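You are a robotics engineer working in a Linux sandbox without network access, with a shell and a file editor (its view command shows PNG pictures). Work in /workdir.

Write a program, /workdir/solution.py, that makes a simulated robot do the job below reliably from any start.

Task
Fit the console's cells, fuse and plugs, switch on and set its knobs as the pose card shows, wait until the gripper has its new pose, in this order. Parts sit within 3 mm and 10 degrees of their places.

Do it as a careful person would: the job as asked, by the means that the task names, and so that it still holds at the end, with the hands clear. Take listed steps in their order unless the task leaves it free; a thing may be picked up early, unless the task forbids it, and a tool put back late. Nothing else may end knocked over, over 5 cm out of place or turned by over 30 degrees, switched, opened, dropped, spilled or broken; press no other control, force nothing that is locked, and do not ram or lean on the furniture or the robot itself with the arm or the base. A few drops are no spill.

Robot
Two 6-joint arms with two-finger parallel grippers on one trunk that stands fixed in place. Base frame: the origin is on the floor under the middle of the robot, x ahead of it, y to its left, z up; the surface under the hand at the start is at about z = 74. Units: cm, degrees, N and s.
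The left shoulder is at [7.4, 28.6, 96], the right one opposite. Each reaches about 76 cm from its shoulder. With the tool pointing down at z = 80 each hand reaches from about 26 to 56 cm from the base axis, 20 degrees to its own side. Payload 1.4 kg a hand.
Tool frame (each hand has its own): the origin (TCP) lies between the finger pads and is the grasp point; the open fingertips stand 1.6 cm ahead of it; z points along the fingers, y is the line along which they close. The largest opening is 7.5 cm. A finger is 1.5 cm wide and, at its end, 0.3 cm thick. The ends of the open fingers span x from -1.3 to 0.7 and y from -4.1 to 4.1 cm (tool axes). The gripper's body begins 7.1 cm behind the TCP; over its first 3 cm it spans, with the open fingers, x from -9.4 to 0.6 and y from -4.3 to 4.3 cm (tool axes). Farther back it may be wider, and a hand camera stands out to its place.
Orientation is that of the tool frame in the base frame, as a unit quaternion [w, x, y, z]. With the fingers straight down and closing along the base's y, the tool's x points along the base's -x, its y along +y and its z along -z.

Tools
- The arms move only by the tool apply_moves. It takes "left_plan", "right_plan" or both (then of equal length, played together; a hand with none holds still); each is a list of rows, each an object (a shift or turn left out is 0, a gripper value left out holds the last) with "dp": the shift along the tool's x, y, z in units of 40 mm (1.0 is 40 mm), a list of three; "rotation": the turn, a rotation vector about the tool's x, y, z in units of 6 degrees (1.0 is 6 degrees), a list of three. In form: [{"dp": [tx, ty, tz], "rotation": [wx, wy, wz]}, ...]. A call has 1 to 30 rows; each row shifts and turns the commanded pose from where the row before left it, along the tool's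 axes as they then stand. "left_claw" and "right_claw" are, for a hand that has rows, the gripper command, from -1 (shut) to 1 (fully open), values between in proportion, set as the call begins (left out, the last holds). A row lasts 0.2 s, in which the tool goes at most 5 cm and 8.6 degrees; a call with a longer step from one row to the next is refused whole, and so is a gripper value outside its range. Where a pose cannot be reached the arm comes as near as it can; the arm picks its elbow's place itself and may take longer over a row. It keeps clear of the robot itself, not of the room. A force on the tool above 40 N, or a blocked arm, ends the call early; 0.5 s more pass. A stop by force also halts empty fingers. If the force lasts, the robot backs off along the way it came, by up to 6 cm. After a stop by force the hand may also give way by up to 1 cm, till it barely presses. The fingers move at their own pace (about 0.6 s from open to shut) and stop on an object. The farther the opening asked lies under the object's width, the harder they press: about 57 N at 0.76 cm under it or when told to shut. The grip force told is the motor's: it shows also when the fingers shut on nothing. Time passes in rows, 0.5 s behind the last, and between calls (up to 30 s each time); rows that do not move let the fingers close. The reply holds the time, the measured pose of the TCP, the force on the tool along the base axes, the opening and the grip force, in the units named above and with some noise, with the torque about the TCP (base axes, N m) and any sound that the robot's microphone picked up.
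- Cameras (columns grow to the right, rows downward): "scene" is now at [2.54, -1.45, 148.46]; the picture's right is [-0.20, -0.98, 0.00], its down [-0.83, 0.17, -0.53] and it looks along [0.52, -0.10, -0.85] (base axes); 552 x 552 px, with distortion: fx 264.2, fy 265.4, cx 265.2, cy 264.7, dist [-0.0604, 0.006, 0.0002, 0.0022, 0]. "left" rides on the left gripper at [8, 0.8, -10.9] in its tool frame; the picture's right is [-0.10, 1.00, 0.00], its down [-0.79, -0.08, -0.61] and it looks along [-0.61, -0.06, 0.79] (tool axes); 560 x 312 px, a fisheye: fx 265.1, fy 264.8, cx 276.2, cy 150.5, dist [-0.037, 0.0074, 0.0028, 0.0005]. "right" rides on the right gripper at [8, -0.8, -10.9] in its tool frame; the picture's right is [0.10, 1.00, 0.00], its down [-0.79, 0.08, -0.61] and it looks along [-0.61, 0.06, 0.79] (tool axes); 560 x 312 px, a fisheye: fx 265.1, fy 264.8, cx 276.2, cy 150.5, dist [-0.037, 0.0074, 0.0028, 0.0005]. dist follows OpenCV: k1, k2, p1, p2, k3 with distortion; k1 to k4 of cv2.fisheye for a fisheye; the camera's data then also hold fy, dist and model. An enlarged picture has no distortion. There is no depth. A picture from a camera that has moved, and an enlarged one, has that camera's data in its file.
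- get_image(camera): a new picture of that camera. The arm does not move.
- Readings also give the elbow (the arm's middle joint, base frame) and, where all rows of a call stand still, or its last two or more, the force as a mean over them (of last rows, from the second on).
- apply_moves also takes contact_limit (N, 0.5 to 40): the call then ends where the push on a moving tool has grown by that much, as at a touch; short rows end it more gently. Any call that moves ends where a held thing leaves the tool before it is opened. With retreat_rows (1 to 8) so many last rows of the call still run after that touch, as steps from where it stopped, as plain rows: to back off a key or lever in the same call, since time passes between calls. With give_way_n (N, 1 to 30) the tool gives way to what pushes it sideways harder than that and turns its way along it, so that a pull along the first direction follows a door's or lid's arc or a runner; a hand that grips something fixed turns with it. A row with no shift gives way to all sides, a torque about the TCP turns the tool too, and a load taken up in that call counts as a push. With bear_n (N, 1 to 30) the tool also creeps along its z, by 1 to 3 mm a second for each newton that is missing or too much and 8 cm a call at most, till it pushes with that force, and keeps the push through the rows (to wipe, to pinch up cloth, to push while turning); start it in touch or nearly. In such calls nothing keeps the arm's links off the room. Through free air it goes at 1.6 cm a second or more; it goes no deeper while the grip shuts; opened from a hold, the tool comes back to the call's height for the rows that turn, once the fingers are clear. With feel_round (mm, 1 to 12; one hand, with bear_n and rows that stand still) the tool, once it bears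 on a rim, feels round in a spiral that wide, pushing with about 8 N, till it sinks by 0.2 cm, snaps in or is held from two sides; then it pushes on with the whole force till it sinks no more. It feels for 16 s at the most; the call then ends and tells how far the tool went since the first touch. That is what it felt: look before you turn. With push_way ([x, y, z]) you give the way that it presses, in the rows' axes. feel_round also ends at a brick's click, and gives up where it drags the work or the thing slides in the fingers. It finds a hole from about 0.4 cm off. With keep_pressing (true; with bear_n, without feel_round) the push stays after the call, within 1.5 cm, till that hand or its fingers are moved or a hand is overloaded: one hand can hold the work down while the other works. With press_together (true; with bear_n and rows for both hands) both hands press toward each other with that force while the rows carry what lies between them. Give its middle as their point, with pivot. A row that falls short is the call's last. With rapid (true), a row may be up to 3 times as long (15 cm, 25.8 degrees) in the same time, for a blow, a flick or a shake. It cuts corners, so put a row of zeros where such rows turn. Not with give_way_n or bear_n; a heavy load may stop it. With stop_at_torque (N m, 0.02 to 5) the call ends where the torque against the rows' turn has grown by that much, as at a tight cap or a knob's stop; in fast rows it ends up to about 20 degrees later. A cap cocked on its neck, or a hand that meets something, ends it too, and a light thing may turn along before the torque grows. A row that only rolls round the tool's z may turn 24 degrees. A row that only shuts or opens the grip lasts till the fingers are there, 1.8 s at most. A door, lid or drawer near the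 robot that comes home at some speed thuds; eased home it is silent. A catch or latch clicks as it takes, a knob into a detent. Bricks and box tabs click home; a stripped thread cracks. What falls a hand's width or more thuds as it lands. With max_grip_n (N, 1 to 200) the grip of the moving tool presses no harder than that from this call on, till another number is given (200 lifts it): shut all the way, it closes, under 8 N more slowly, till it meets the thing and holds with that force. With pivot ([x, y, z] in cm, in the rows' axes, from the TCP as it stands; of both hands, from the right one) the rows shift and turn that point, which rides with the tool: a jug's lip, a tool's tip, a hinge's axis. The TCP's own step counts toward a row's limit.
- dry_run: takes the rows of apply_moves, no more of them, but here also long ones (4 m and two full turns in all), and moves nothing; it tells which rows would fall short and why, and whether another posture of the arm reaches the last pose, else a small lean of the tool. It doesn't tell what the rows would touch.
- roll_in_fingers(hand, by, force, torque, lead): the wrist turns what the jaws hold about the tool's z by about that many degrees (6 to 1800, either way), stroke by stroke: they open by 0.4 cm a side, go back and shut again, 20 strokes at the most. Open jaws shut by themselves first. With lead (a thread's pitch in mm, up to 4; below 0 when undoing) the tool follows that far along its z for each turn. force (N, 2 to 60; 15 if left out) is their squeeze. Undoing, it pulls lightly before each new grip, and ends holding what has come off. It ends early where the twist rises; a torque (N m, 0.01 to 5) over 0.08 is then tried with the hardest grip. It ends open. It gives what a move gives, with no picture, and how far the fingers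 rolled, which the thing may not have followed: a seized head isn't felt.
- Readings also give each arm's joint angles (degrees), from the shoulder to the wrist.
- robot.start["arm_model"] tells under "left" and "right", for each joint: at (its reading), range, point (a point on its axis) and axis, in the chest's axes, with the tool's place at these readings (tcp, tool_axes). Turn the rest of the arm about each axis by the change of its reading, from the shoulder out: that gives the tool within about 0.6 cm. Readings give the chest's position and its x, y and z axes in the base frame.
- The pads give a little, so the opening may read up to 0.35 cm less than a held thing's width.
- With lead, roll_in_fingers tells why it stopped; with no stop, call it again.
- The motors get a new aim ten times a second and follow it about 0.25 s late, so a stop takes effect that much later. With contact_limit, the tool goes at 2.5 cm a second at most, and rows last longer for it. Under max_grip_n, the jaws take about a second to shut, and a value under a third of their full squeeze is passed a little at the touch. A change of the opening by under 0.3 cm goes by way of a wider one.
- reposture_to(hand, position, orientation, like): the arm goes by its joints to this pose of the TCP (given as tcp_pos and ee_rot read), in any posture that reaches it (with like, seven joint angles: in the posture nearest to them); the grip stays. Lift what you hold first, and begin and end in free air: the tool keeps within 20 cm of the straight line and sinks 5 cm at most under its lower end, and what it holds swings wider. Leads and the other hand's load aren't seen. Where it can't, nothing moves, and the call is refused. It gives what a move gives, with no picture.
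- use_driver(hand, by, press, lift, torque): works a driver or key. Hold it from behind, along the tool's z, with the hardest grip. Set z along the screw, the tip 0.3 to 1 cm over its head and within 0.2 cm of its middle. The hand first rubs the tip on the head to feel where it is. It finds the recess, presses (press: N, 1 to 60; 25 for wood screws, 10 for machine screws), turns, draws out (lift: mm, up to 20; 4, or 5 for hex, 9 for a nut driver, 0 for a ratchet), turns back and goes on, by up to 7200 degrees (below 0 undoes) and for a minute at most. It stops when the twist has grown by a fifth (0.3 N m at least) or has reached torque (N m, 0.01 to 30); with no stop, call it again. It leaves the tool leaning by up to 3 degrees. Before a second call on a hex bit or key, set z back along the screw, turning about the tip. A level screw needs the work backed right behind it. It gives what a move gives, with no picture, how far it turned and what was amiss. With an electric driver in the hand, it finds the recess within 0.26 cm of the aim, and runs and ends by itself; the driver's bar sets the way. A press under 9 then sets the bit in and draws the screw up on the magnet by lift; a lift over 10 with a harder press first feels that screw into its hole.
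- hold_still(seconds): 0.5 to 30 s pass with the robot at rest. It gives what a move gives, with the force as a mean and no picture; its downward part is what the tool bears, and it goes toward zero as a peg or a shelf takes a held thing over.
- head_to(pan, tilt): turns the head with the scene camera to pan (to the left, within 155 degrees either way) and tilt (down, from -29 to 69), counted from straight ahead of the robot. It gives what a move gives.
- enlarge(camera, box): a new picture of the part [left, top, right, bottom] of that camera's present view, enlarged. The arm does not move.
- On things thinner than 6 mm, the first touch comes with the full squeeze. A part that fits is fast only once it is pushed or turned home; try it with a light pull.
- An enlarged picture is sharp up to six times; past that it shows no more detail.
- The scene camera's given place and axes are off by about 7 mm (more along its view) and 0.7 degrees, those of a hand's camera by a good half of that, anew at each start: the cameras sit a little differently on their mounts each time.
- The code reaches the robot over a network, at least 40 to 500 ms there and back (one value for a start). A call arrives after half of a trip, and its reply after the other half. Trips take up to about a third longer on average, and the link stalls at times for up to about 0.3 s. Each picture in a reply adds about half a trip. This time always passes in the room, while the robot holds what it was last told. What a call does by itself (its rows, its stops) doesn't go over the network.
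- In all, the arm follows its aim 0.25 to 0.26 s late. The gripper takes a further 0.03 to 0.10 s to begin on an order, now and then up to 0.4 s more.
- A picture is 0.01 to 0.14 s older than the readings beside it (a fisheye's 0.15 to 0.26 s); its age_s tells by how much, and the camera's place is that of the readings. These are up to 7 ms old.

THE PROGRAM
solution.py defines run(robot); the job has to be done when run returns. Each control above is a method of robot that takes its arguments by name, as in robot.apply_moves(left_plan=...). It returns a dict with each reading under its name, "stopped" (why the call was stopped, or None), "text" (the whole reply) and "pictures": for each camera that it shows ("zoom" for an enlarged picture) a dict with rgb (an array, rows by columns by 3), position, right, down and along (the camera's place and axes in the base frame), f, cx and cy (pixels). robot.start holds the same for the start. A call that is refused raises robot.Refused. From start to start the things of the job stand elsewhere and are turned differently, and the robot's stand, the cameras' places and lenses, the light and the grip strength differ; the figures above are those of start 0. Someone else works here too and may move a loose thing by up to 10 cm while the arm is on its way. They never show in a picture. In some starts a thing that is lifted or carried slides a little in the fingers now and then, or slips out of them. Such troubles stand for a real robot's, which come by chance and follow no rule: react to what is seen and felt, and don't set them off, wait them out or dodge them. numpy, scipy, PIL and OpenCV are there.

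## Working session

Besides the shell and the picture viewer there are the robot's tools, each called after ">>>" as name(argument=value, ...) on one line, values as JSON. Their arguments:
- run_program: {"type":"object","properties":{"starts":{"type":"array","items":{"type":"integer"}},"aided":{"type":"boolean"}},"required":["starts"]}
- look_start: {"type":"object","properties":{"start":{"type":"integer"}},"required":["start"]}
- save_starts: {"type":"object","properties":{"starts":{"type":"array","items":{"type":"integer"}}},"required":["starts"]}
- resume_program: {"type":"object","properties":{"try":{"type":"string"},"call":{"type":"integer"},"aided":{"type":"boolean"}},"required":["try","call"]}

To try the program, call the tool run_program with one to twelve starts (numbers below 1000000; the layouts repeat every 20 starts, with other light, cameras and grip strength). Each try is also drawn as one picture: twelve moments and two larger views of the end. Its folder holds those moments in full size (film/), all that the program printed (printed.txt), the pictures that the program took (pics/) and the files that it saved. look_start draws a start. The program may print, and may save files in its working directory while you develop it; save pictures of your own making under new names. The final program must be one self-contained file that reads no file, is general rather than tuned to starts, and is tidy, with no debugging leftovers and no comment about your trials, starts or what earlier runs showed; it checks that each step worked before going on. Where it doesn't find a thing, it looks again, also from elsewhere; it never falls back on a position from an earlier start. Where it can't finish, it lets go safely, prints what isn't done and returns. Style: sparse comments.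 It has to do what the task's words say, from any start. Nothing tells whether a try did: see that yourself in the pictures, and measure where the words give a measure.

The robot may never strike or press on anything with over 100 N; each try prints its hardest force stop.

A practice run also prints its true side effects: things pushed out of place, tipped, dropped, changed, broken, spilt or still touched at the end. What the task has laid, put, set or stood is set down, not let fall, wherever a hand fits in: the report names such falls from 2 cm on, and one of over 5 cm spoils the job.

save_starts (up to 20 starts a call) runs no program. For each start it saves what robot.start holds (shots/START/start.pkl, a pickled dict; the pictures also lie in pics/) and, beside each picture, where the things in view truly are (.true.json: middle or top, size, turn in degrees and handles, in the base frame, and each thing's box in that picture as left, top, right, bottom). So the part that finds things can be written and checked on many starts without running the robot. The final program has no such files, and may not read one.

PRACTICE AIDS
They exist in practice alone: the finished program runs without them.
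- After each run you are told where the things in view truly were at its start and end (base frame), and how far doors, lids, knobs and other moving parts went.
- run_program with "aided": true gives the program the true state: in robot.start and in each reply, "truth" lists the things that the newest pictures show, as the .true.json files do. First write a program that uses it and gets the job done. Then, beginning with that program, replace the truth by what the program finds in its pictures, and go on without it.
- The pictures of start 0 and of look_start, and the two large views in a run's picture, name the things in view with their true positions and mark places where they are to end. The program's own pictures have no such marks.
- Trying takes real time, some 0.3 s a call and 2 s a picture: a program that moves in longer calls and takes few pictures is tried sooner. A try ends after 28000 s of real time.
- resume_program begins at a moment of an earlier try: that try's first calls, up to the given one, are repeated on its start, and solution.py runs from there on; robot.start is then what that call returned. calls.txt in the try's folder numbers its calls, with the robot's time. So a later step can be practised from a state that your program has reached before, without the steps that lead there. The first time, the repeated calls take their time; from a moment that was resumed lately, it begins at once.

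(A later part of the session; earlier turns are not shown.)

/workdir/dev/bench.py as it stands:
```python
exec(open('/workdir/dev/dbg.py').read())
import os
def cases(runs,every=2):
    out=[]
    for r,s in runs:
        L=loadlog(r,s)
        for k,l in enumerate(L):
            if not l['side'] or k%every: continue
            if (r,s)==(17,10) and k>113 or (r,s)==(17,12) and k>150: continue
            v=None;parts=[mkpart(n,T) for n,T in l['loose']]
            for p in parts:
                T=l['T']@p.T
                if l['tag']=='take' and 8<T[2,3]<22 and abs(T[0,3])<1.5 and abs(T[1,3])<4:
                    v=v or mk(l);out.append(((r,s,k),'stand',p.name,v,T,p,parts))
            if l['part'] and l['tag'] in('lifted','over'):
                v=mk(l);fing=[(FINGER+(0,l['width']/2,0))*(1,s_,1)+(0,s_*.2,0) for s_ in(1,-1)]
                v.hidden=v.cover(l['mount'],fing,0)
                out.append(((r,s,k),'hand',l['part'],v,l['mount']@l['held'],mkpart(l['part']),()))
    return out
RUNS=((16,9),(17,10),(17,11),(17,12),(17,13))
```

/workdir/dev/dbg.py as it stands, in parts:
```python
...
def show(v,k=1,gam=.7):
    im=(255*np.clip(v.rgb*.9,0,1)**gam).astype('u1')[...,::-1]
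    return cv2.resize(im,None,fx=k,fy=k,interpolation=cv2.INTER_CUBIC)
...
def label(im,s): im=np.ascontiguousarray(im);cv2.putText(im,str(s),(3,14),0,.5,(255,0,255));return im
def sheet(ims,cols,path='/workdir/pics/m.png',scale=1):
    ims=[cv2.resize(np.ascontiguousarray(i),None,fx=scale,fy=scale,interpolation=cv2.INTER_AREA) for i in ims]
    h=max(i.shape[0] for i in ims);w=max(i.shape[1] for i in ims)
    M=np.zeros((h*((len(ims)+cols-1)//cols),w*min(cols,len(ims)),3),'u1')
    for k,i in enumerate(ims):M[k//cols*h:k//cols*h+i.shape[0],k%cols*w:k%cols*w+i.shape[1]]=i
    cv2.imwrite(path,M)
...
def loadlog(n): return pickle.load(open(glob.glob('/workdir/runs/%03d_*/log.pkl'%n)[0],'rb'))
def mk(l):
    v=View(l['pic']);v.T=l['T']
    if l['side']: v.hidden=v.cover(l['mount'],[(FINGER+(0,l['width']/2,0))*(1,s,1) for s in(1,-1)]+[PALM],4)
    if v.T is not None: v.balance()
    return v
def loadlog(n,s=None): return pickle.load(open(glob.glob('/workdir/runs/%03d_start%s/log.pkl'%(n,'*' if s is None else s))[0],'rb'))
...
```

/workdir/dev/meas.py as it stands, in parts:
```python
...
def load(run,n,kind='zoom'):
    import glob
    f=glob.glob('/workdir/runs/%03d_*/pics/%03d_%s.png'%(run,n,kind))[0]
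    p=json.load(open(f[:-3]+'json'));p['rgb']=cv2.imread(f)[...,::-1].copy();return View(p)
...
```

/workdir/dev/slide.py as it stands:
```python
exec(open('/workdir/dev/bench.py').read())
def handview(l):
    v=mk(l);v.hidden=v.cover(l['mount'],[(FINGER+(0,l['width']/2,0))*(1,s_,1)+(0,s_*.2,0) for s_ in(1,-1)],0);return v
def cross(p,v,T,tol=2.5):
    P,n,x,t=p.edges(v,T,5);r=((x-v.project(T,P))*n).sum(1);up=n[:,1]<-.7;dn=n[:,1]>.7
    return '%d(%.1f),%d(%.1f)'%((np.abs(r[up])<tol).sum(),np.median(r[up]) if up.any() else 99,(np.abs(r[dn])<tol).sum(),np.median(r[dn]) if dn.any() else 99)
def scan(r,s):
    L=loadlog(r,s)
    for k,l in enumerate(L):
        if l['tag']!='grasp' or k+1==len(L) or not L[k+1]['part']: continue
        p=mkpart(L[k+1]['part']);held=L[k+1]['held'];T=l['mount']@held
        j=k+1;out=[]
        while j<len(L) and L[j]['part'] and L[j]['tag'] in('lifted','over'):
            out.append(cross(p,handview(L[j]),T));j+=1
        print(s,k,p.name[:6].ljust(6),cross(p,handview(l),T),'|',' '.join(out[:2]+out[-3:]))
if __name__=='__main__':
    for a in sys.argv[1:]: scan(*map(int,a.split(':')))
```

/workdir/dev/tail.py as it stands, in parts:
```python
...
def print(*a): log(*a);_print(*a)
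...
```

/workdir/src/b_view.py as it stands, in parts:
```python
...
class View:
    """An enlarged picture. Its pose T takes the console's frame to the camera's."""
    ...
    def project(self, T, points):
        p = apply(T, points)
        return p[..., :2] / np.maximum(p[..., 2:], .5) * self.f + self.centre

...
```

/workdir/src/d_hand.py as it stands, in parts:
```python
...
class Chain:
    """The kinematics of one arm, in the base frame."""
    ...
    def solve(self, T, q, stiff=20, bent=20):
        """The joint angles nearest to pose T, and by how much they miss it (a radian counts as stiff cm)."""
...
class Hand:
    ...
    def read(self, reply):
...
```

View /workdir/pics/m.png

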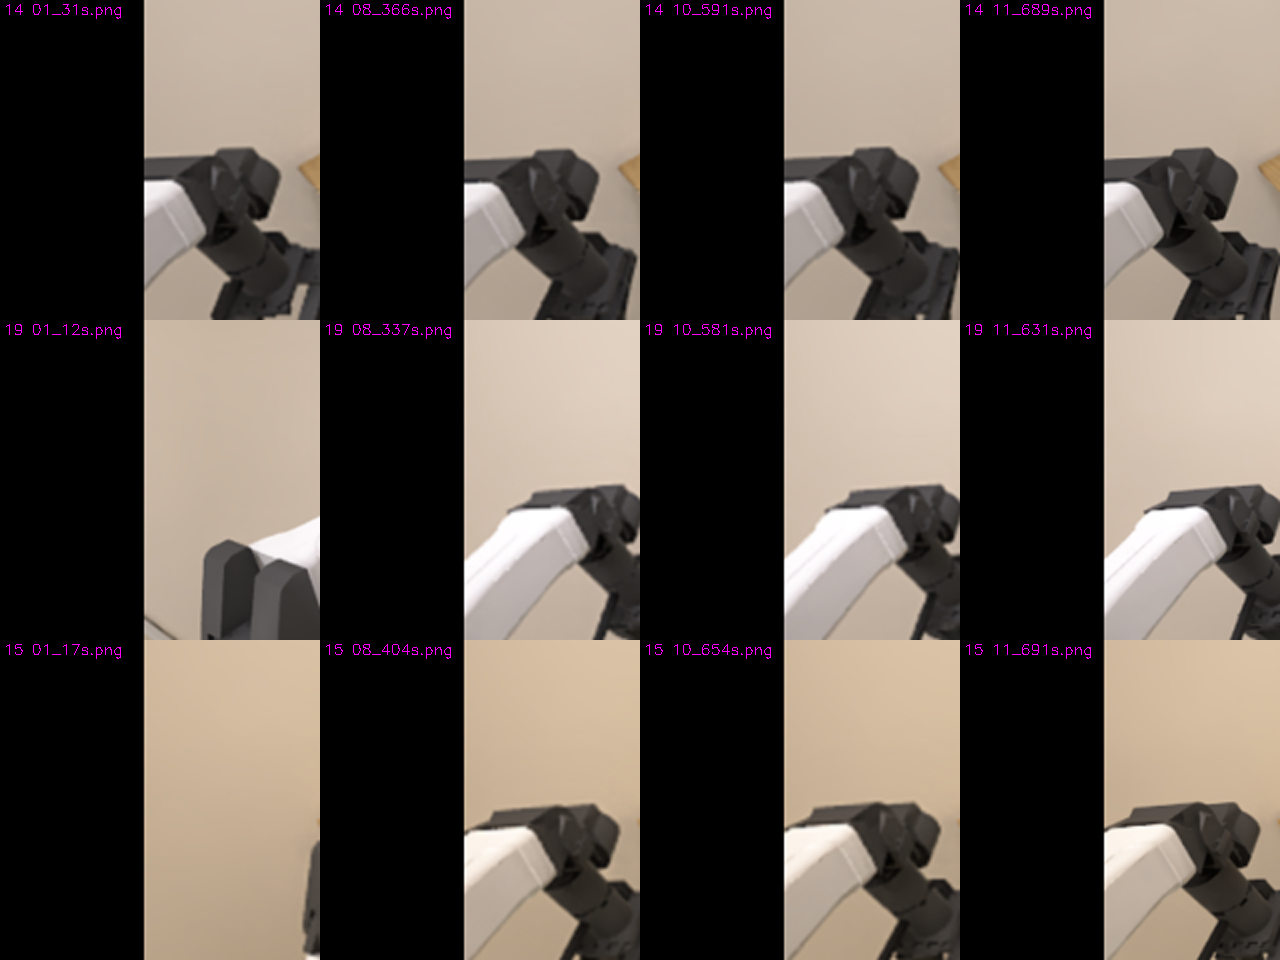

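```bash
cd /workdir && cat > /tmp/a.py <<'E'
exec(open('/workdir/dev/dbg.py').read())
ims=[]
for r,s in ((18,14),(18,19),(16,9)):
    f=sorted(glob.glob('/workdir/runs/%03d_start%d/pics/*_scene.png'%(r,s)))
    print([x.split('/')[-1] for x in f][:8])
    L=loadlog(r,s);v=mk(L[-1]);c=v.project(v.T,(-28,14,3)).astype(int)
    g=[x for x in f if x.split('/')[-1]<'010'][-1]
    p=json.load(open(g[:-3]+'json'));p['rgb']=cv2.imread(g)[...,::-1].copy();w=View(p)
    T=inv(w.told)@v.told@v.T;c0=w.project(T,(-28,14,3)).astype(int);h=int(130*w.f/v.f)
    ims.append(label(cv2.resize(show(w)[c0[1]-h:c0[1]+h,c0[0]-h:c0[0]+h],(390,390),interpolation=cv2.INTER_CUBIC),'%d start'%s))
    for l in (L[-4],L[-1]):
        im=show(mk(l));ims.append(label(cv2.resize(cv2.copyMakeBorder(im,50,50,50,50,0)[c[1]-80:c[1]+180,c[0]-80:c[0]+180],(390,390),interpolation=cv2.INTER_CUBIC),'%d end %d'%(s,l['n'])))
sheet(ims,3)
E
python3 /tmp/a.py
```

```text
['000_scene.png', '005_scene.png', '008_scene.png']
['000_scene.png', '005_scene.png', '007_scene.png', '009_scene.png', '012_scene.png']
['000_scene.png', '005_scene.png', '008_scene.png']
```

View /workdir/pics/m.png

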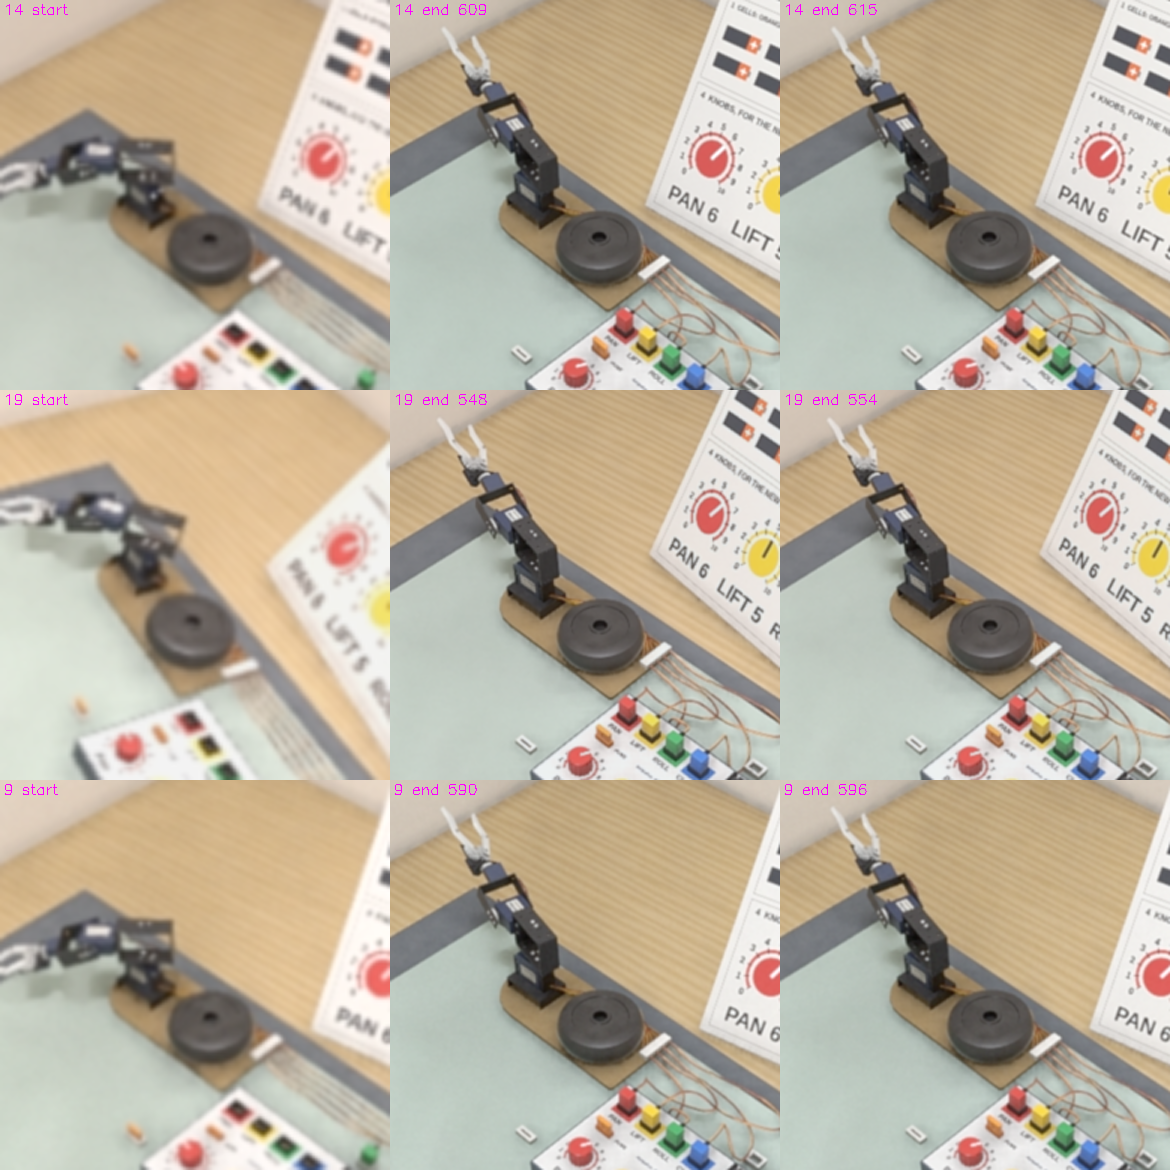

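```bash
cd /workdir && grep -B32 "Trying again" runs/018_start16/log.txt | grep -v recheck | cut -c1-150; head -12 runs/018_start19/log.txt | cut -c1-200; cat > dev/stats.py <<'E'
import sys,re,glob,numpy as np
for d in sorted(sum([glob.glob('/workdir/runs/%s*/'%a) for a in sys.argv[1:]],[])):
    L=open(d+'log.txt').read().split('\n');runs=[];n=0;none=0;sl=[]
    for l in L:
        if l.startswith('  guide'): n+=1;none+=l.endswith('None')
        elif not l.startswith('    ') and n: runs.append(n);n=0
    P=[l.split()[1] for l in L if l.startswith('  press') and l.split()[1].isdigit()]
    print(d.split('/')[-2],'guides',len(runs),'max',sorted(runs)[-4:],'nofit',none,'press18',P.count('18'),'press6',P.count('6'),'blocked',sum('blocked' in l for l in L),'retry',sum('Trying' in l for l in L),'after',min([float(l.split()[1]) for l in L if l.startswith('after')] or [9]))
E
python3 dev/stats.py 018; python3 dev/slide.py 18:14 18:15 18:16 18:17 18:18 18:19 > /tmp/s.txt; python3 - <<'E'
import re
for l in open('/tmp/s.txt'):
    a=[(int(a),float(b),int(c),float(d)) for a,b,c,d in re.findall(r'(\d+)\((\S+?)\),(\d+)\((\S+?)\)',l)][1:]
    if any(x[0]+x[2]<15 for x in a) or max(x[1] for x in a)-min(x[1] for x in a)>2 and 'cell' not in l: print(l.strip())
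E
```

```text
    odd [-0.09  0.04 -2.47  0.88  0.    0.  ]
  guide [-0.16  0.13 -0.33] [-0.02  0.09 -0.47] (387, 0.92)
    nudge [-0.07  1.12 -1.48  0.29  0.    0.  ] err [-0.11 -0.72  0.63 -0.3   0.01 -0.04] F [-0.64  0.49 -1.2 ]
  guide [ 0.06 -0.02 -0.39] [-0.31 -0.62 -0.41] (383, 0.91)
    nudge [ 0.    1.68 -2.32  1.33  0.    0.  ] err [ 0.07 -1.17  0.08  0.06  0.01 -0.08] F [ 2.26 -0.28 -0.4 ]
    odd [ 0.    1.17 -0.08 -0.06  0.    0.  ]
  guide [ 0.16 -0.06 -0.84] [-0.41 -0.82 -0.45] (392, 0.93)
    nudge [ 0.    1.66 -1.98  1.24  0.    0.  ] err [ 0.06  1.58 -2.82  1.46 -0.03 -0.04] F [-1.7   0.71 -0.9 ]
    odd [ 0.   -1.58  2.82 -1.46  0.    0.  ]
  guide [ 0.37 -0.16 -0.48] [-0.16 -0.34 -0.48] (396, 0.94)
    nudge [ 0.   -2.59  5.73 -2.91  0.    0.  ] err [-0.01 -0.53  0.25 -1.08  0.03 -0.02] F [-2.76  0.07  1.1 ]
    odd [ 0.    0.53 -0.25  1.08  0.    0.  ]
  guide [-0.36  0.14  0.36] [ 0.12  0.54 -0.43] (379, 0.91)
    nudge [ 0.    1.63 -4.48  2.31  0.    0.  ] err [ 0.01 -0.5   1.54  0.07 -0.02  0.01] F [ 1.2  -1.06 -1.1 ]
    odd [ 0.    0.5  -1.54 -0.07  0.    0.  ]
  guide [ 0.04 -0.02 -0.52] [-0.05 -0.08 -0.47] (384, 0.92)
    nudge [ 0.    0.    1.24 -1.    0.    0.  ] err [ 0.03 -1.4   3.41 -1.56 -0.02  0.04] F [0.14 0.71 0.1 ]
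    odd [ 0.    0.57 -3.41  1.56  0.    0.  ]
  guide [-0.3   0.11  0.24] [ 0.22  0.62 -0.46] (374, 0.9)
    nudge [ 0.   0.  -0.8  0.   0.   0. ] err [-0.04  1.06 -3.91  1.59 -0.06 -0.06] F [-2.48  1.2  -0.4 ]
    odd [ 0.    0.    3.91 -1.09  0.    0.  ]
  guide [ 0.33 -0.13 -0.59] [-0.47 -0.97 -0.44] (395, 0.93)
    nudge [ 0.    0.    1.27 -0.32  0.    0.  ] err [-0.05 -0.93  2.   -0.52  0.07  0.08] F [ 0.35 -0.21 -0.1 ]
    odd [ 0.    0.   -2.    0.52  0.    0.  ]
Trying again: the right hand does not come to its place
   >> call 4 get_image  ['taken']
   >> call 6 get_image  ['taken']
   >> call 8 get_image  ['taken']
card {'red': np.float64(6.0196962073274065), 'yellow': np.float64(4.99547280014492), 'green': np.float64(8.013560959684067), 'blue': np.float64(7.011018948655482)}
   >> call 11 get_image  ['taken']
cell [21.53 -5.93 -2.29] 0.1 0.79
cell [21.46  3.07 -2.3 ] -179.9 0.77
cell [21.53 -1.43 -2.29] 0.2 0.79
cell [21.53  7.57 -2.3 ] 0.1 0.79
red plug [ 5.19 10.82 -3.3 ] 0.2 1.0
yellow plug [13.6  10.82 -3.3 ] 0.5 0.89
green plug [ 0.99 10.83 -3.31] -0.5 1.0
018_start14 guides 29 max [7, 8, 8, 10] nofit 4 press18 1 press6 10 blocked 1 retry 0 after 0.45652173913043476
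018_start15 guides 28 max [5, 6, 6, 8] nofit 3 press18 1 press6 9 blocked 0 retry 0 after 0.391304347826087
018_start16 guides 31 max [8, 8, 10, 16] nofit 5 press18 1 press6 9 blocked 2 retry 1 after 0.3695652173913043
018_start17 guides 28 max [5, 6, 7, 13] nofit 4 press18 3 press6 9 blocked 1 retry 0 after 0.4460431654676259
018_start18 guides 29 max [7, 8, 8, 8] nofit 4 press18 0 press6 10 blocked 0 retry 0 after 0.41304347826086957
018_start19 guides 27 max [6, 8, 9, 11] nofit 0 press18 1 press6 9 blocked 0 retry 0 after 0.41304347826086957
14 169 green  14(0.3),1(2.9) | 1(-2.9),0(2.9) 1(-2.8),1(2.9) 3(-2.7),8(2.5) 1(-2.8),2(2.9) 5(-2.7),1(2.8)
15 152 green  13(-0.2),0(3.0) | 0(-2.9),0(3.0) 0(-3.0),3(2.8) 0(-2.9),0(3.0) 0(-3.0),0(2.8) 0(-3.0),1(2.8)
16 158 red pl 0(99.0),4(2.6) | 0(-3.8),2(2.7) 0(-3.8),2(2.6) 0(-3.8),10(2.5) 0(-3.8),9(2.5) 0(-3.8),9(2.5)
17 120 red pl 0(99.0),2(2.9) | 0(-3.7),2(5.2) 0(-3.5),1(2.9) 0(-3.6),1(2.8) 0(-3.5),1(2.9) 0(-3.6),2(2.8)
```

```bash
cd /workdir && cat > /tmp/a.py <<'E'
exec(open('/workdir/dev/dbg.py').read())
import re
st=pickle.load(open(glob.glob('/workdir/shots/*/start.pkl')[0],'rb'))
ch={s:Chain(st['arm_model'][s],np.array(st['chest position'])) for s in('left','right')}
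for s in (16,17,19):
    L=loadlog(18,s);last=None;out=[]
    for k,l in enumerate(L):
        if l['tag'] in('grasp','press') and l['tag']!=last:
            q,m=ch[l['side']].solve(l['reading'],np.radians([20,50,60,60,90,0]),bent=3)
            out.append('%s %s e%d lean%d'%(l['tag'][0],(l['part'] or '')[:4],np.degrees(q[2]),np.degrees(np.arccos(-l['pose'][2,2]))))
        last=l['tag']
    print(s,' | '.join(out))
# nudge error against elbow angle
E=[]
for s in range(14,20):
    L=[l for l in loadlog(18,s) if l['side']];
E
python3 /tmp/a.py; grep -c . runs/018_start16/log.txt; grep -n "== take\|Trying" runs/018_start16/log.txt; grep -B2 -A2 "None$" runs/018_start16/log.txt | head -30 | cut -c1-140
```

```text
16 g  e121 lean0 | g  e125 lean3 | p cell e48 lean3 | g  e118 lean1 | p cell e47 lean0 | g  e106 lean0 | p cell e75 lean0 | g  e113 lean1 | g  e101 lean1 | p cell e80 lean0 | g  e58 lean27 | p fuse e44 lean26 | g  e105 lean40 | p red  e52 lean40 | g  e111 lean29 | p yell e41 lean30 | g  e69 lean24 | p gree e49 lean25 | g  e84 lean15 | p blue e44 lean16
17 g  e122 lean0 | p cell e35 lean0 | g  e119 lean0 | p cell e51 lean1 | g  e105 lean0 | p cell e76 lean0 | g  e114 lean1 | g  e106 lean1 | p cell e82 lean1 | g  e59 lean30 | p fuse e49 lean30 | g  e102 lean37 | p red  e44 lean37 | g  e114 lean30 | p yell e47 lean31 | g  e68 lean23 | p gree e48 lean24 | g  e83 lean15 | p blue e40 lean15
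19 g  e126 lean0 | p cell e48 lean0 | g  e124 lean0 | p cell e59 lean0 | g  e113 lean0 | p cell e84 lean1 | g  e120 lean0 | g  e111 lean1 | p cell e88 lean0 | g  e59 lean30 | p fuse e51 lean31 | g  e104 lean34 | p red  e43 lean34 | g  e116 lean27 | p yell e46 lean27 | g  e71 lean21 | p gree e48 lean20 | g  e86 lean12 | p blue e41 lean12
651
15:== take cell right lean 0
93:Trying again: the right hand does not come to its place
123:== take cell right lean 3
165:== take cell right lean 0
207:== take cell right lean 0
241:== take cell right lean 0
276:== take cell right lean 0
315:== take fuse left lean 27
363:== take red plug right lean 39
411:== take yellow plug right lean 30
449:== take green plug right lean 24
489:== take blue plug right lean 15
    recheck cell 125 140 125 138 [0.03 0.02 0.04 0.03 2.4  0.73]
    recheck cell 135 140 120 138 [ 0.32  0.04 -0.31 -0.19  0.97  0.82]
  guide [-0.02  0.03 -1.67] [ 0.04 -0.42  0.19] None
    nudge [ 0.    1.59  0.   -1.18  0.    0.  ] err [-0.05 -0.11  0.06 -0.57 -0.11 -0.06] F [-0.07 -0.5   0.3 ]
    recheck cell 133 140 120 139 [ 0.34  0.04 -0.34  0.02  1.26  1.16]
  guide [ 0.24 -0.   -0.72] [ 0.12 -0.62  0.18] None
    nudge [-0.05  0.    1.17 -1.28  0.    0.  ] err [-0.21 -0.04  0.59 -0.09  0.08  0.  ] F [-0.07 -0.64  1.2 ]
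    recheck cell 134 140 118 139 [ 0.36  0.04 -0.36 -0.05  1.51  1.  ]
  guide [-0.4   0.06 -0.09] [ 0.06 -0.22  0.16] None
    nudge [ 0.    0.   -0.28 -0.44  0.    0.  ] err [ 0.25 -0.13 -0.06 -0.06  0.09  0.23] F [-2.33 -0.07 -0.9 ]
    recheck cell 132 140 116 138 [ 0.4   0.05 -0.4  -0.07  1.53  1.2 ]
  guide [ 0.06  0.03 -0.25] [-0.12 -1.07  0.32] None
    nudge [-0.05  0.    0.63 -0.84  0.    0.  ] err [-0.25  0.01  0.11 -0.22 -0.17 -0.06] F [-0.78  0.49 -0.6 ]
    recheck cell 128 140 115 138 [ 0.34  0.04 -0.34  0.04  1.68  1.05]
  guide [ 0.05  0.   -0.02] [-0.01 -1.46  0.39] None
    nudge [ 0.    1.74 -1.59  1.3   0.    0.  ] err [-0.11  0.   -0.08  0.16  0.1  -0.18] F [ 1.27 -0.99 -0.4 ]
  down [ 0.05 -0.03 -0.22  0.09 -0.15  0.31] [ 1.27 -0.99 -0.4 ]
```

```bash
cd /workdir && wc -l src/*.py && cat dev/build.sh && cat src/a_base.py
```

```text
  140 src/a_base.py
  255 src/b_view.py
  245 src/c_parts.py
  279 src/d_hand.py
  329 src/e_job.py
 1248 total
#!/bin/sh
# no argument: the final program; else a debug build with dev/$1.py appended
cd /workdir
if [ -n "$1" ]; then cat src/[a-y]_*.py dev/tail.py dev/$1.py > solution.py; else cat src/[a-y]_*.py | grep -v '# DBG$' > solution.py; fi
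python3 -m py_compile solution.py
"""Fit the servo console's cells, fuse and plugs, switch it on and set its knobs as the pose card shows.

Places are kept in the console's frame: x to its right, y away from its front, z up from its face plate (cm).
"""
from functools import partial
from itertools import product

import cv2
import numpy as np
from numpy.linalg import inv, norm
from scipy.ndimage import gaussian_filter1d
from scipy.optimize import least_squares
from scipy.spatial.transform import Rotation

# ---------------------------------------------------------------- geometry

UP = np.array([0., 0., 1.])


def rot(v):
    return Rotation.from_rotvec(v).as_matrix()


def rotvec(T):
    return Rotation.from_matrix(T[:3, :3]).as_rotvec()


def frame(R=np.eye(3), p=(0, 0, 0)):
    T = np.eye(4)
    T[:3, :3], T[:3, 3] = R, p
    return T


def twist(x):
    return frame(rot(x[3:]), x[:3])


def shift(x=0, y=0, z=0):
    return frame(p=(x, y, z))


def turn(axis, degrees):
    return frame(rot(np.eye(3)['xyz'.index(axis)] * np.radians(degrees)))


def apply(T, points):
    return np.asarray(points) @ T[:3, :3].T + T[:3, 3]


def heading(v):
    return np.degrees(np.arctan2(v[1], v[0]))


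def wrap(degrees):
    return (degrees + 180) % 360 - 180


def gap(A, B):
    """The shift and turn that take pose A to pose B, along the axes they are given in."""
    return np.r_[B[:3, 3] - A[:3, 3], rotvec(B @ inv(A))]


def moved(T, step):
    return frame(rot(step[3:]) @ T[:3, :3], T[:3, 3] + step[:3])


def spread(cm, degrees):
    return np.diag(np.r_[np.ones(3) * cm, np.ones(3) * np.radians(degrees)] ** 2)


def block(centre, size):
    corners = [[x, y, z] for x in (-.5, .5) for y in (-.5, .5) for z in (-.5, .5)]
    return np.array(centre) + np.array(corners) * size


def ring(centre, radius, count=24):
    a = np.linspace(0, 2 * np.pi, count, endpoint=False)
    return np.array(centre) + radius * np.c_[np.cos(a), np.sin(a), 0 * a]


def rod(x0, x1, radius):
    return np.r_[ring((0, 0, x0), radius), ring((0, 0, x1), radius)][:, ::-1]


# ---------------------------------------------------------------- what the things look like

COLOURS = ('red', 'yellow', 'green', 'blue')
HUE = dict(red=0, orange=17, amber=27, yellow=46, green=137, blue=218)
PAINT = dict(red=(.85, .22, .22), yellow=(1, .8, .2), green=(.22, .68, .33), blue=(.2, .42, .9), dark=(.25, .29, .34))

PLATE = (14.505, 7.205)
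MAT_Z = -3.4
KNOBS = {c: (-11.2 + 6 * i, -3.4) for i, c in enumerate(COLOURS)}
KNOB_RADIUS, KNOB_TOP = 1.27, 2.06
DIAL_ZERO, DIAL_STEP = 225, 27
SOCKETS = {c: (-12.2 + 3.4 * i, 4.6) for i, c in enumerate(COLOURS)}
BAYS = ((4.2, 5.4), (4.2, 2.1), (11, 5.4), (11, 2.1))
HOLDER = (-11.8, .8)
SWITCH = (12.2, -3.6)

SOLIDS = ([(c, np.r_[ring((*p, 0), KNOB_RADIUS), ring((*p, KNOB_TOP), KNOB_RADIUS)]) for c, p in KNOBS.items()]
          + [('dark', block((*p, .45), (1.88, 1.36, .9))) for p in SOCKETS.values()]
          + [('dark', block((*p, .7), (5.9, 2.1, 1.4))) for p in BAYS]
          + [('orange', block((*HOLDER, .33), (2.08, .76, .65))), ('red', block((*SWITCH, .4), (1.8, 2.6, .8)))])

# One finger in the tool's axes, y counted outward from its pad.
FINGERTIP = np.array([(.65, .01, 1.6), (.65, .29, 1.6), (-.45, .01, 1.6), (.69, .54, 0), (-1.88, .01, 0)])
FINGER = np.r_[FINGERTIP, [(1.1, 0, -5.5), (1.1, 2.6, -5.5), (-6, 0, -4), (-6, 2.6, -4)]]
PALM = block((-4.4, 0, -9), (10, 11.5, 4.4))
TIP = 1.6


def printed_edges():
    """Points on the edges of the plate's print, their normals toward the white, and the paint behind them."""
    edges = []

    def rectangle(centre, half, counts, paint, side=1):
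        for axis in (0, 1):
            for sign in (-1, 1):
                out, along = sign * np.eye(3)[axis], np.eye(3)[1 - axis]
                for k in np.linspace(-1, 1, counts[1 - axis]) * (half[1 - axis] - .2):
                    edges.append((centre + out * half[axis] + along * k, side * out, PAINT[paint]))

    rectangle((0, 0, -.017), PLATE, (60, 30), 'dark', -1)
    rectangle((*SWITCH, .03), (1.1, 1.5), (6, 8), 'dark')
    for c in COLOURS:
        rectangle((*SOCKETS[c], 0), (1.4, 1.2), (8, 8), c)
        for a in np.radians([DIAL_ZERO - DIAL_STEP * (k + d) for k in range(10) for d in (1 / 3, 2 / 3)]):
            out = np.array([np.cos(a), np.sin(a), 0])
            edges += [((*KNOBS[c], 0) + r * out, s * out, PAINT[c]) for r, s in ((1.803, 1), (1.597, -1))]
    return [np.array(column) for column in zip(*edges)]


PRINT = printed_edges()


class Trouble(Exception):
    pass
```

```bash
cd /workdir && cat src/b_view.py
```

```text
# ---------------------------------------------------------------- pictures

def fill(image, points, value):
    cv2.fillConvexPoly(image, cv2.convexHull(np.round(np.clip(points, -5000, 5000) * 8).astype('i4')), value, shift=3)


def ramp(x, low, high):
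    return np.clip((x - low) / (high - low), 0, 1)


def classes(rgb):
    """How much each pixel (white is about 1) belongs to each colour."""
    hue, sat, val = cv2.split(cv2.cvtColor(rgb.astype('f4'), cv2.COLOR_RGB2HSV))
    vivid = ramp(sat, .35, .5) * ramp(val, .1, .16)
    found = {c: ramp(np.abs(wrap(hue - a)) / (22 if a > 90 else 10), 1.5, .5) * vivid for c, a in HUE.items()}
    found['white'] = ramp(sat, .3, .2) * ramp(val, .35, .6)
    found['dark'] = ramp(val, .45, .3) * ramp(sat, .55, .45)
    return found


def darkness(rgb):
    return -2 * np.log(rgb.min(-1) + .04)


class View:
    """An enlarged picture. Its pose T takes the console's frame to the camera's."""

    def __init__(self, picture, cast=np.ones(3, 'f4')):
        self.rgb, self.cast = cv2.GaussianBlur(picture['rgb'].astype('f4'), (0, 0), .7) / cast, cast
        self.rgb /= np.percentile(self.rgb.min(2), 97) + 1
        self.f, self.centre = picture['f'], np.array([picture['cx'], picture['cy']]) - .5
        axes = np.c_[picture['right'], picture['down'], picture['along']]
        self.told = frame(Rotation.from_matrix(axes).as_matrix(), picture['position'])
        self.size = np.array(self.rgb.shape[1::-1])
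        self.hidden = np.zeros(self.rgb.shape[:2], 'u1')
        self.T = None

    def project(self, T, points):
        p = apply(T, points)
        return p[..., :2] / np.maximum(p[..., 2:], .5) * self.f + self.centre

    def sample(self, pixels, image=None):
        x, y = np.moveaxis(pixels.astype('f4'), -1, 0)
        return cv2.remap(self.rgb if image is None else image, x, y, cv2.INTER_LINEAR, borderMode=cv2.BORDER_REPLICATE)

    def cover(self, T, solids, margin=2):
        mask = np.zeros_like(self.hidden)
        for solid in solids:
            if apply(T, solid)[:, 2].min() > 1:
                fill(mask, self.project(T, solid), 1)
        return cv2.dilate(mask, np.ones((2 * margin + 1,) * 2, 'u1'))

    def shows(self, pixels, mask=0):
        grid = np.atleast_3d(pixels.T).T
        free = self.sample(grid, self.hidden | mask).reshape(pixels.shape[:-1]) == 0
        return free & (pixels > 3).all(-1) & (pixels < self.size - 4).all(-1)

    def frames(self, T):
        return 5 < T[2, 3] < 30 and (np.abs(self.project(T, (0, 0, 0)) - self.size / 2) < self.size * .55).all()

    def from_above(self, T, half, step):
        """The plane z = 0 of frame T as a map (columns along x, rows along y), and where it is in view."""
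        x, y = np.meshgrid(*[np.arange(-round(h / step), round(h / step) + 1) * step for h in half])
        pixels = self.project(T, np.dstack([x, y, 0 * x]))
        blur = step * self.f / max(T[2, 3], 5) / 2.5
        return self.sample(pixels, cv2.GaussianBlur(self.rgb, (0, 0), blur)), self.shows(pixels)

    def balance(self):
        """Take the plate for white."""
        rgb, seen = self.from_above(self.T, PLATE, .25)
        rgb = rgb[seen & (rgb.min(2) > .7 * rgb.max(2))]
        if len(rgb) > 200 and np.percentile(rgb.mean(1), 70) > .6:
            white = np.median(rgb[rgb.sum(1) >= np.percentile(rgb.sum(1), 70)], 0)
            self.rgb, self.cast = self.rgb / white, self.cast * white / white.mean()


class Fit:
    """Refines x in the pose A @ twist(x) @ B, from the prior (x, cov), on the edges that find() gives."""

    def __init__(self, view, find, A, B, cov, reaches, x=np.zeros(6), start=None):
        prior, mean = inv(cov), x
        x = mean if start is None else start
        for reach in reaches:
            points, normals, seen, self.tried = find(view, A @ twist(x) @ B, reach)
            for cut in (reach, reach / 2, max(reach / 4, .7)):
                middle = apply(twist(x) @ B, points)
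                p = apply(A, middle)
                miss = ((seen - view.project(A, middle)) * normals).sum(1)
                d = np.c_[normals, -(normals * p[:, :2]).sum(1) / p[:, 2]] * (view.f / p[:, 2:]) @ A[:3, :3]
                J = np.c_[d, np.cross(middle - x[:3], d)]
                weight = 2 / (1 + (miss / cut) ** 2) ** 2
                self.cov = inv(prior + J.T @ (J * weight[:, None]))
                x = x + self.cov @ (J.T @ (weight * miss) - prior @ (x - mean))
        self.x, self.T = x, A @ twist(x) @ B
        self.hits = int((np.abs(miss) < 1.2).sum())
        self.share = self.hits / max(self.tried, 1)


def steepest(score, slope, steps):
    """Where each row of slope peaks near the best of score."""
    rows = np.arange(len(score))
    j = np.clip(score.argmax(1), 3, score.shape[1] - 4)
    best = score[rows, j]
    j = j + np.array([slope[rows, j + d] for d in range(-2, 3)]).argmax(0) - 2
    left, mid, right = (slope[rows, j + d] for d in (-1, 0, 1))
    return steps[j] + .5 * np.clip(.5 * (left - right) / np.minimum(left - 2 * mid + right, -1e-6), -1, 1), best


NO_EDGES = np.zeros((0, 3)), np.zeros((0, 2)), np.zeros((0, 2)), 0


def print_edges(view, T, reach):
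    points, outward, paint = PRINT
    at = view.project(T, points)
    normals = (view.project(T, points + .01 * np.cross(outward, UP)) - at)[:, ::-1] * (1, -1)
    normals /= norm(normals, axis=1, keepdims=True) + 1e-9
    scale = ((view.project(T, points + .01 * outward) - at) * normals).sum(1) * 100
    normals *= np.sign(scale)[:, None]
    ok = view.shows(at, view.cover(T, [s for _, s in SOLIDS])) & (apply(T, points)[:, 2] > 2) & (np.abs(scale) > 7)
    if not ok.any():
        return NO_EDGES
    points, normals, at, paint = points[ok], normals[ok], at[ok], paint[ok, None]
    steps = np.arange(-reach - 3, reach + 3.1, .5)
    line = view.sample(at[:, None] + steps[:, None] * normals[:, None]) + .03
    white = line[:, 8:]
    got, want = np.log(line[:, :-8] / white), np.log(paint)
    alike = (got * want).sum(2) / (norm(got, axis=2) * norm(want, axis=2) + 1e-6)
    neutral = np.exp(-(np.log(white.max(2) / white.min(2)) / .5) ** 2)
    slope = ((line[:, 6:-2] - line[:, 2:-6]) * (1 - paint)).sum(2) / ((1 - paint) ** 2).sum(2)
    slope /= white.mean(2).max(1, keepdims=True)
    offset, score = steepest(slope * ramp(alike, .8, .92) * neutral, slope, steps[4:-4])
    ok = score > .12
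    return points[ok], normals[ok], (at + offset[:, None] * normals)[ok], len(ok)


def contour(view, T, solid):
    """Points along the outline of a convex solid, and their outward normals in the picture."""
    at = view.project(T, solid)
    hull = cv2.convexHull(at.astype('f4'), returnPoints=False)[:, 0]
    hull = np.r_[hull, hull[0]]
    sides = np.diff(at[hull], axis=0)
    run = np.r_[0, np.cumsum(norm(sides, axis=1))]
    marks = np.arange(1, run[-1], max(2, run[-1] / 120))
    side = np.searchsorted(run, marks) - 1
    return np.array([np.interp(marks, run, c) for c in solid[hull].T]).T, sides[side, ::-1] * (1, -1) / np.diff(run)[side, None]


def locate(view, T, reach, points, normals, member, keep=True):
    """Where, near these points, the pixels that member() knows come to an end."""
    at = view.project(T, points)
    ok = view.shows(at) & keep if len(at) else []
    if not np.any(ok):
        return NO_EDGES
    points, normals, at = points[ok], normals[ok], at[ok]
    span = 4 + int(view.f / 400)
    steps = np.arange(-2 * reach - span - 2, 2 * reach + span + 2.1) / 2
    line = view.sample(at[:, None] + steps[:, None] * normals[:, None])
    inside, outside = line[:, :-2 * span], line[:, 2 * span:]
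    slope = norm(line[:, span + 2:2 - span] - line[:, span - 2:-2 - span], axis=2)
    drop = np.clip(member(inside) - member(outside), 0, 1)
    offset, score = steepest(slope * drop ** 2 / (inside + outside + .05).mean(2), slope, steps[span:-span])
    ok = score > .04
    return points[ok], normals[ok], (at + offset[:, None] * normals)[ok], len(ok)


def joined(edges):
    *columns, tried = zip(*edges)
    return (*map(np.concatenate, columns), sum(tried))


def draw_console(project, shape, names, T):
    """A label picture of the console as T and project() show it."""
    labels = np.full(shape, -1, 'f4')
    flat = [('white', block((x, 0, 0), (1, 2 * PLATE[1], 0))) for x in np.linspace(-14, 14, 30)]
    flat += [(c, block((*p, 0), (2.8, 2.4, 0))) for c, p in SOCKETS.items()]
    for colour, solid in flat + sorted(SOLIDS, key=lambda s: -norm(apply(T, s[1]).mean(0))):
        if apply(T, solid)[:, 2].min() > 1:
            fill(labels, project(solid), names.index(colour))
    return [(labels == i).astype('f4') for i in range(len(names))]


def evidence(rgb, seen):
    found = classes(rgb)
    del found['amber']
    layers = np.array([m * seen * dict(white=.3, dark=.15).get(c, 1) for c, m in found.items()], 'f4')
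    return list(found), 1.5 * layers - .5 * layers[:-1].sum(0)


def match_console(view, T):
    """Where the console lies when T may be some degrees off, as an edge finder of matched points."""
    k = 7
    pad = int(.16 * view.f / k)
    small = [cv2.resize(i.astype('f4'), tuple(view.size // k), interpolation=cv2.INTER_AREA) for i in (view.rgb, 1 - view.hidden)]
    names, layers = evidence(*small)
    size = view.size // k + 2 * pad
    model = draw_console(lambda p: (view.project(T, p) + .5) / k - .5 + pad, size[::-1], names, T)
    best = -np.inf, None, None
    for angle in (-6, -3, 0, 3, 6):
        for scale in (.86, .93, 1, 1.07, 1.15):
            warp = cv2.getRotationMatrix2D(tuple(size / 2), angle, scale)
            score = sum(cv2.matchTemplate(cv2.warpAffine(m, warp, tuple(size)), seen, cv2.TM_CCORR)
                        for m, seen in zip(model, layers)) / scale ** .5
            _, top, _, corner = cv2.minMaxLoc(score)
            if top > best[0]:
                best = top, warp, corner
    _, warp, corner = best
    points = np.array([(x, y, .5) for x in range(-14, 15, 2) for y in range(-7, 8, 2)])
    at = view.project(T, points)
    ok = (at > -20).all(1) & (at < view.size + 20).all(1) & (apply(T, points)[:, 2] > 2)
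    seen = (((at[ok] + .5) / k - .5 + pad) @ warp[:, :2].T + warp[:, 2] - corner + .5) * k - .5
    edges = np.r_[points[ok], points[ok]], np.repeat(np.eye(2), ok.sum(), 0) / 20, np.r_[seen, seen], 1
    return lambda *_: edges


def track_console(view, A, B, cov, x=np.zeros(6), landmarks=()):
    """The fit of the console's print, and of the parts known to stand round it, in a view; or None."""
    def find(view, T, reach):
        found = [print_edges(view, T, reach)]
        for part in landmarks:
            if view.frames(T @ part.T):
                points, normals, seen, tried = part.edges(view, T @ part.T, reach, landmarks)
                found.append((apply(part.T, points), normals * .6, seen, tried))
        return joined(found)

    reaches = 14, 10, 6, 4, 2, 2
    fit = Fit(view, find, A, B, cov, reaches, x)
    if fit.share < .75:
        rough = Fit(view, match_console(view, A @ twist(x) @ B), A, B, cov + spread(.5, 2), (20, 20), x)
        others = [Fit(view, find, A, B, cov, reaches, x, rough.x), Fit(view, find, A, B, cov, (36, 24) + reaches, x)]
        fit = max([fit] + others, key=lambda f: f.hits * (1.2 if f is fit else 1))
    if fit.hits >= 25 and fit.share > .6:
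        return fit
    return track_console(view, A, B, cov, x) if landmarks else None


def search_console(view, height):
    """Likely poses of the console in the base frame, best first, from a wide view of the table."""
    step, middle, half = .5, np.array([45, 0, height]), (45, 65)
    names, layers = evidence(*view.from_above(inv(view.told) @ frame(p=middle), half, step))
    found = []
    for angle in range(0, 360, 5):
        R = turn('z', angle)
        model = draw_console(lambda p: apply(R, p)[:, :2] / step + 33, (67, 67), names, shift(z=99) @ turn('x', 180))
        score = sum(cv2.matchTemplate(seen, m, cv2.TM_CCORR) for m, seen in zip(model, layers))
        for _ in range(2):
            _, top, _, corner = cv2.minMaxLoc(score)
            found.append((top, frame(R[:3, :3], middle + [*(np.add(corner, 33) * step - half), 0])))
            cv2.circle(score, corner, 24, -1e6, -1)
    poses = []
    for _, T in sorted(found, key=lambda f: -f[0]):
        if all(norm(T[:3, 3] - other[:3, 3]) > 10 for other in poses):
            poses.append(T)
    return poses[:4]
```

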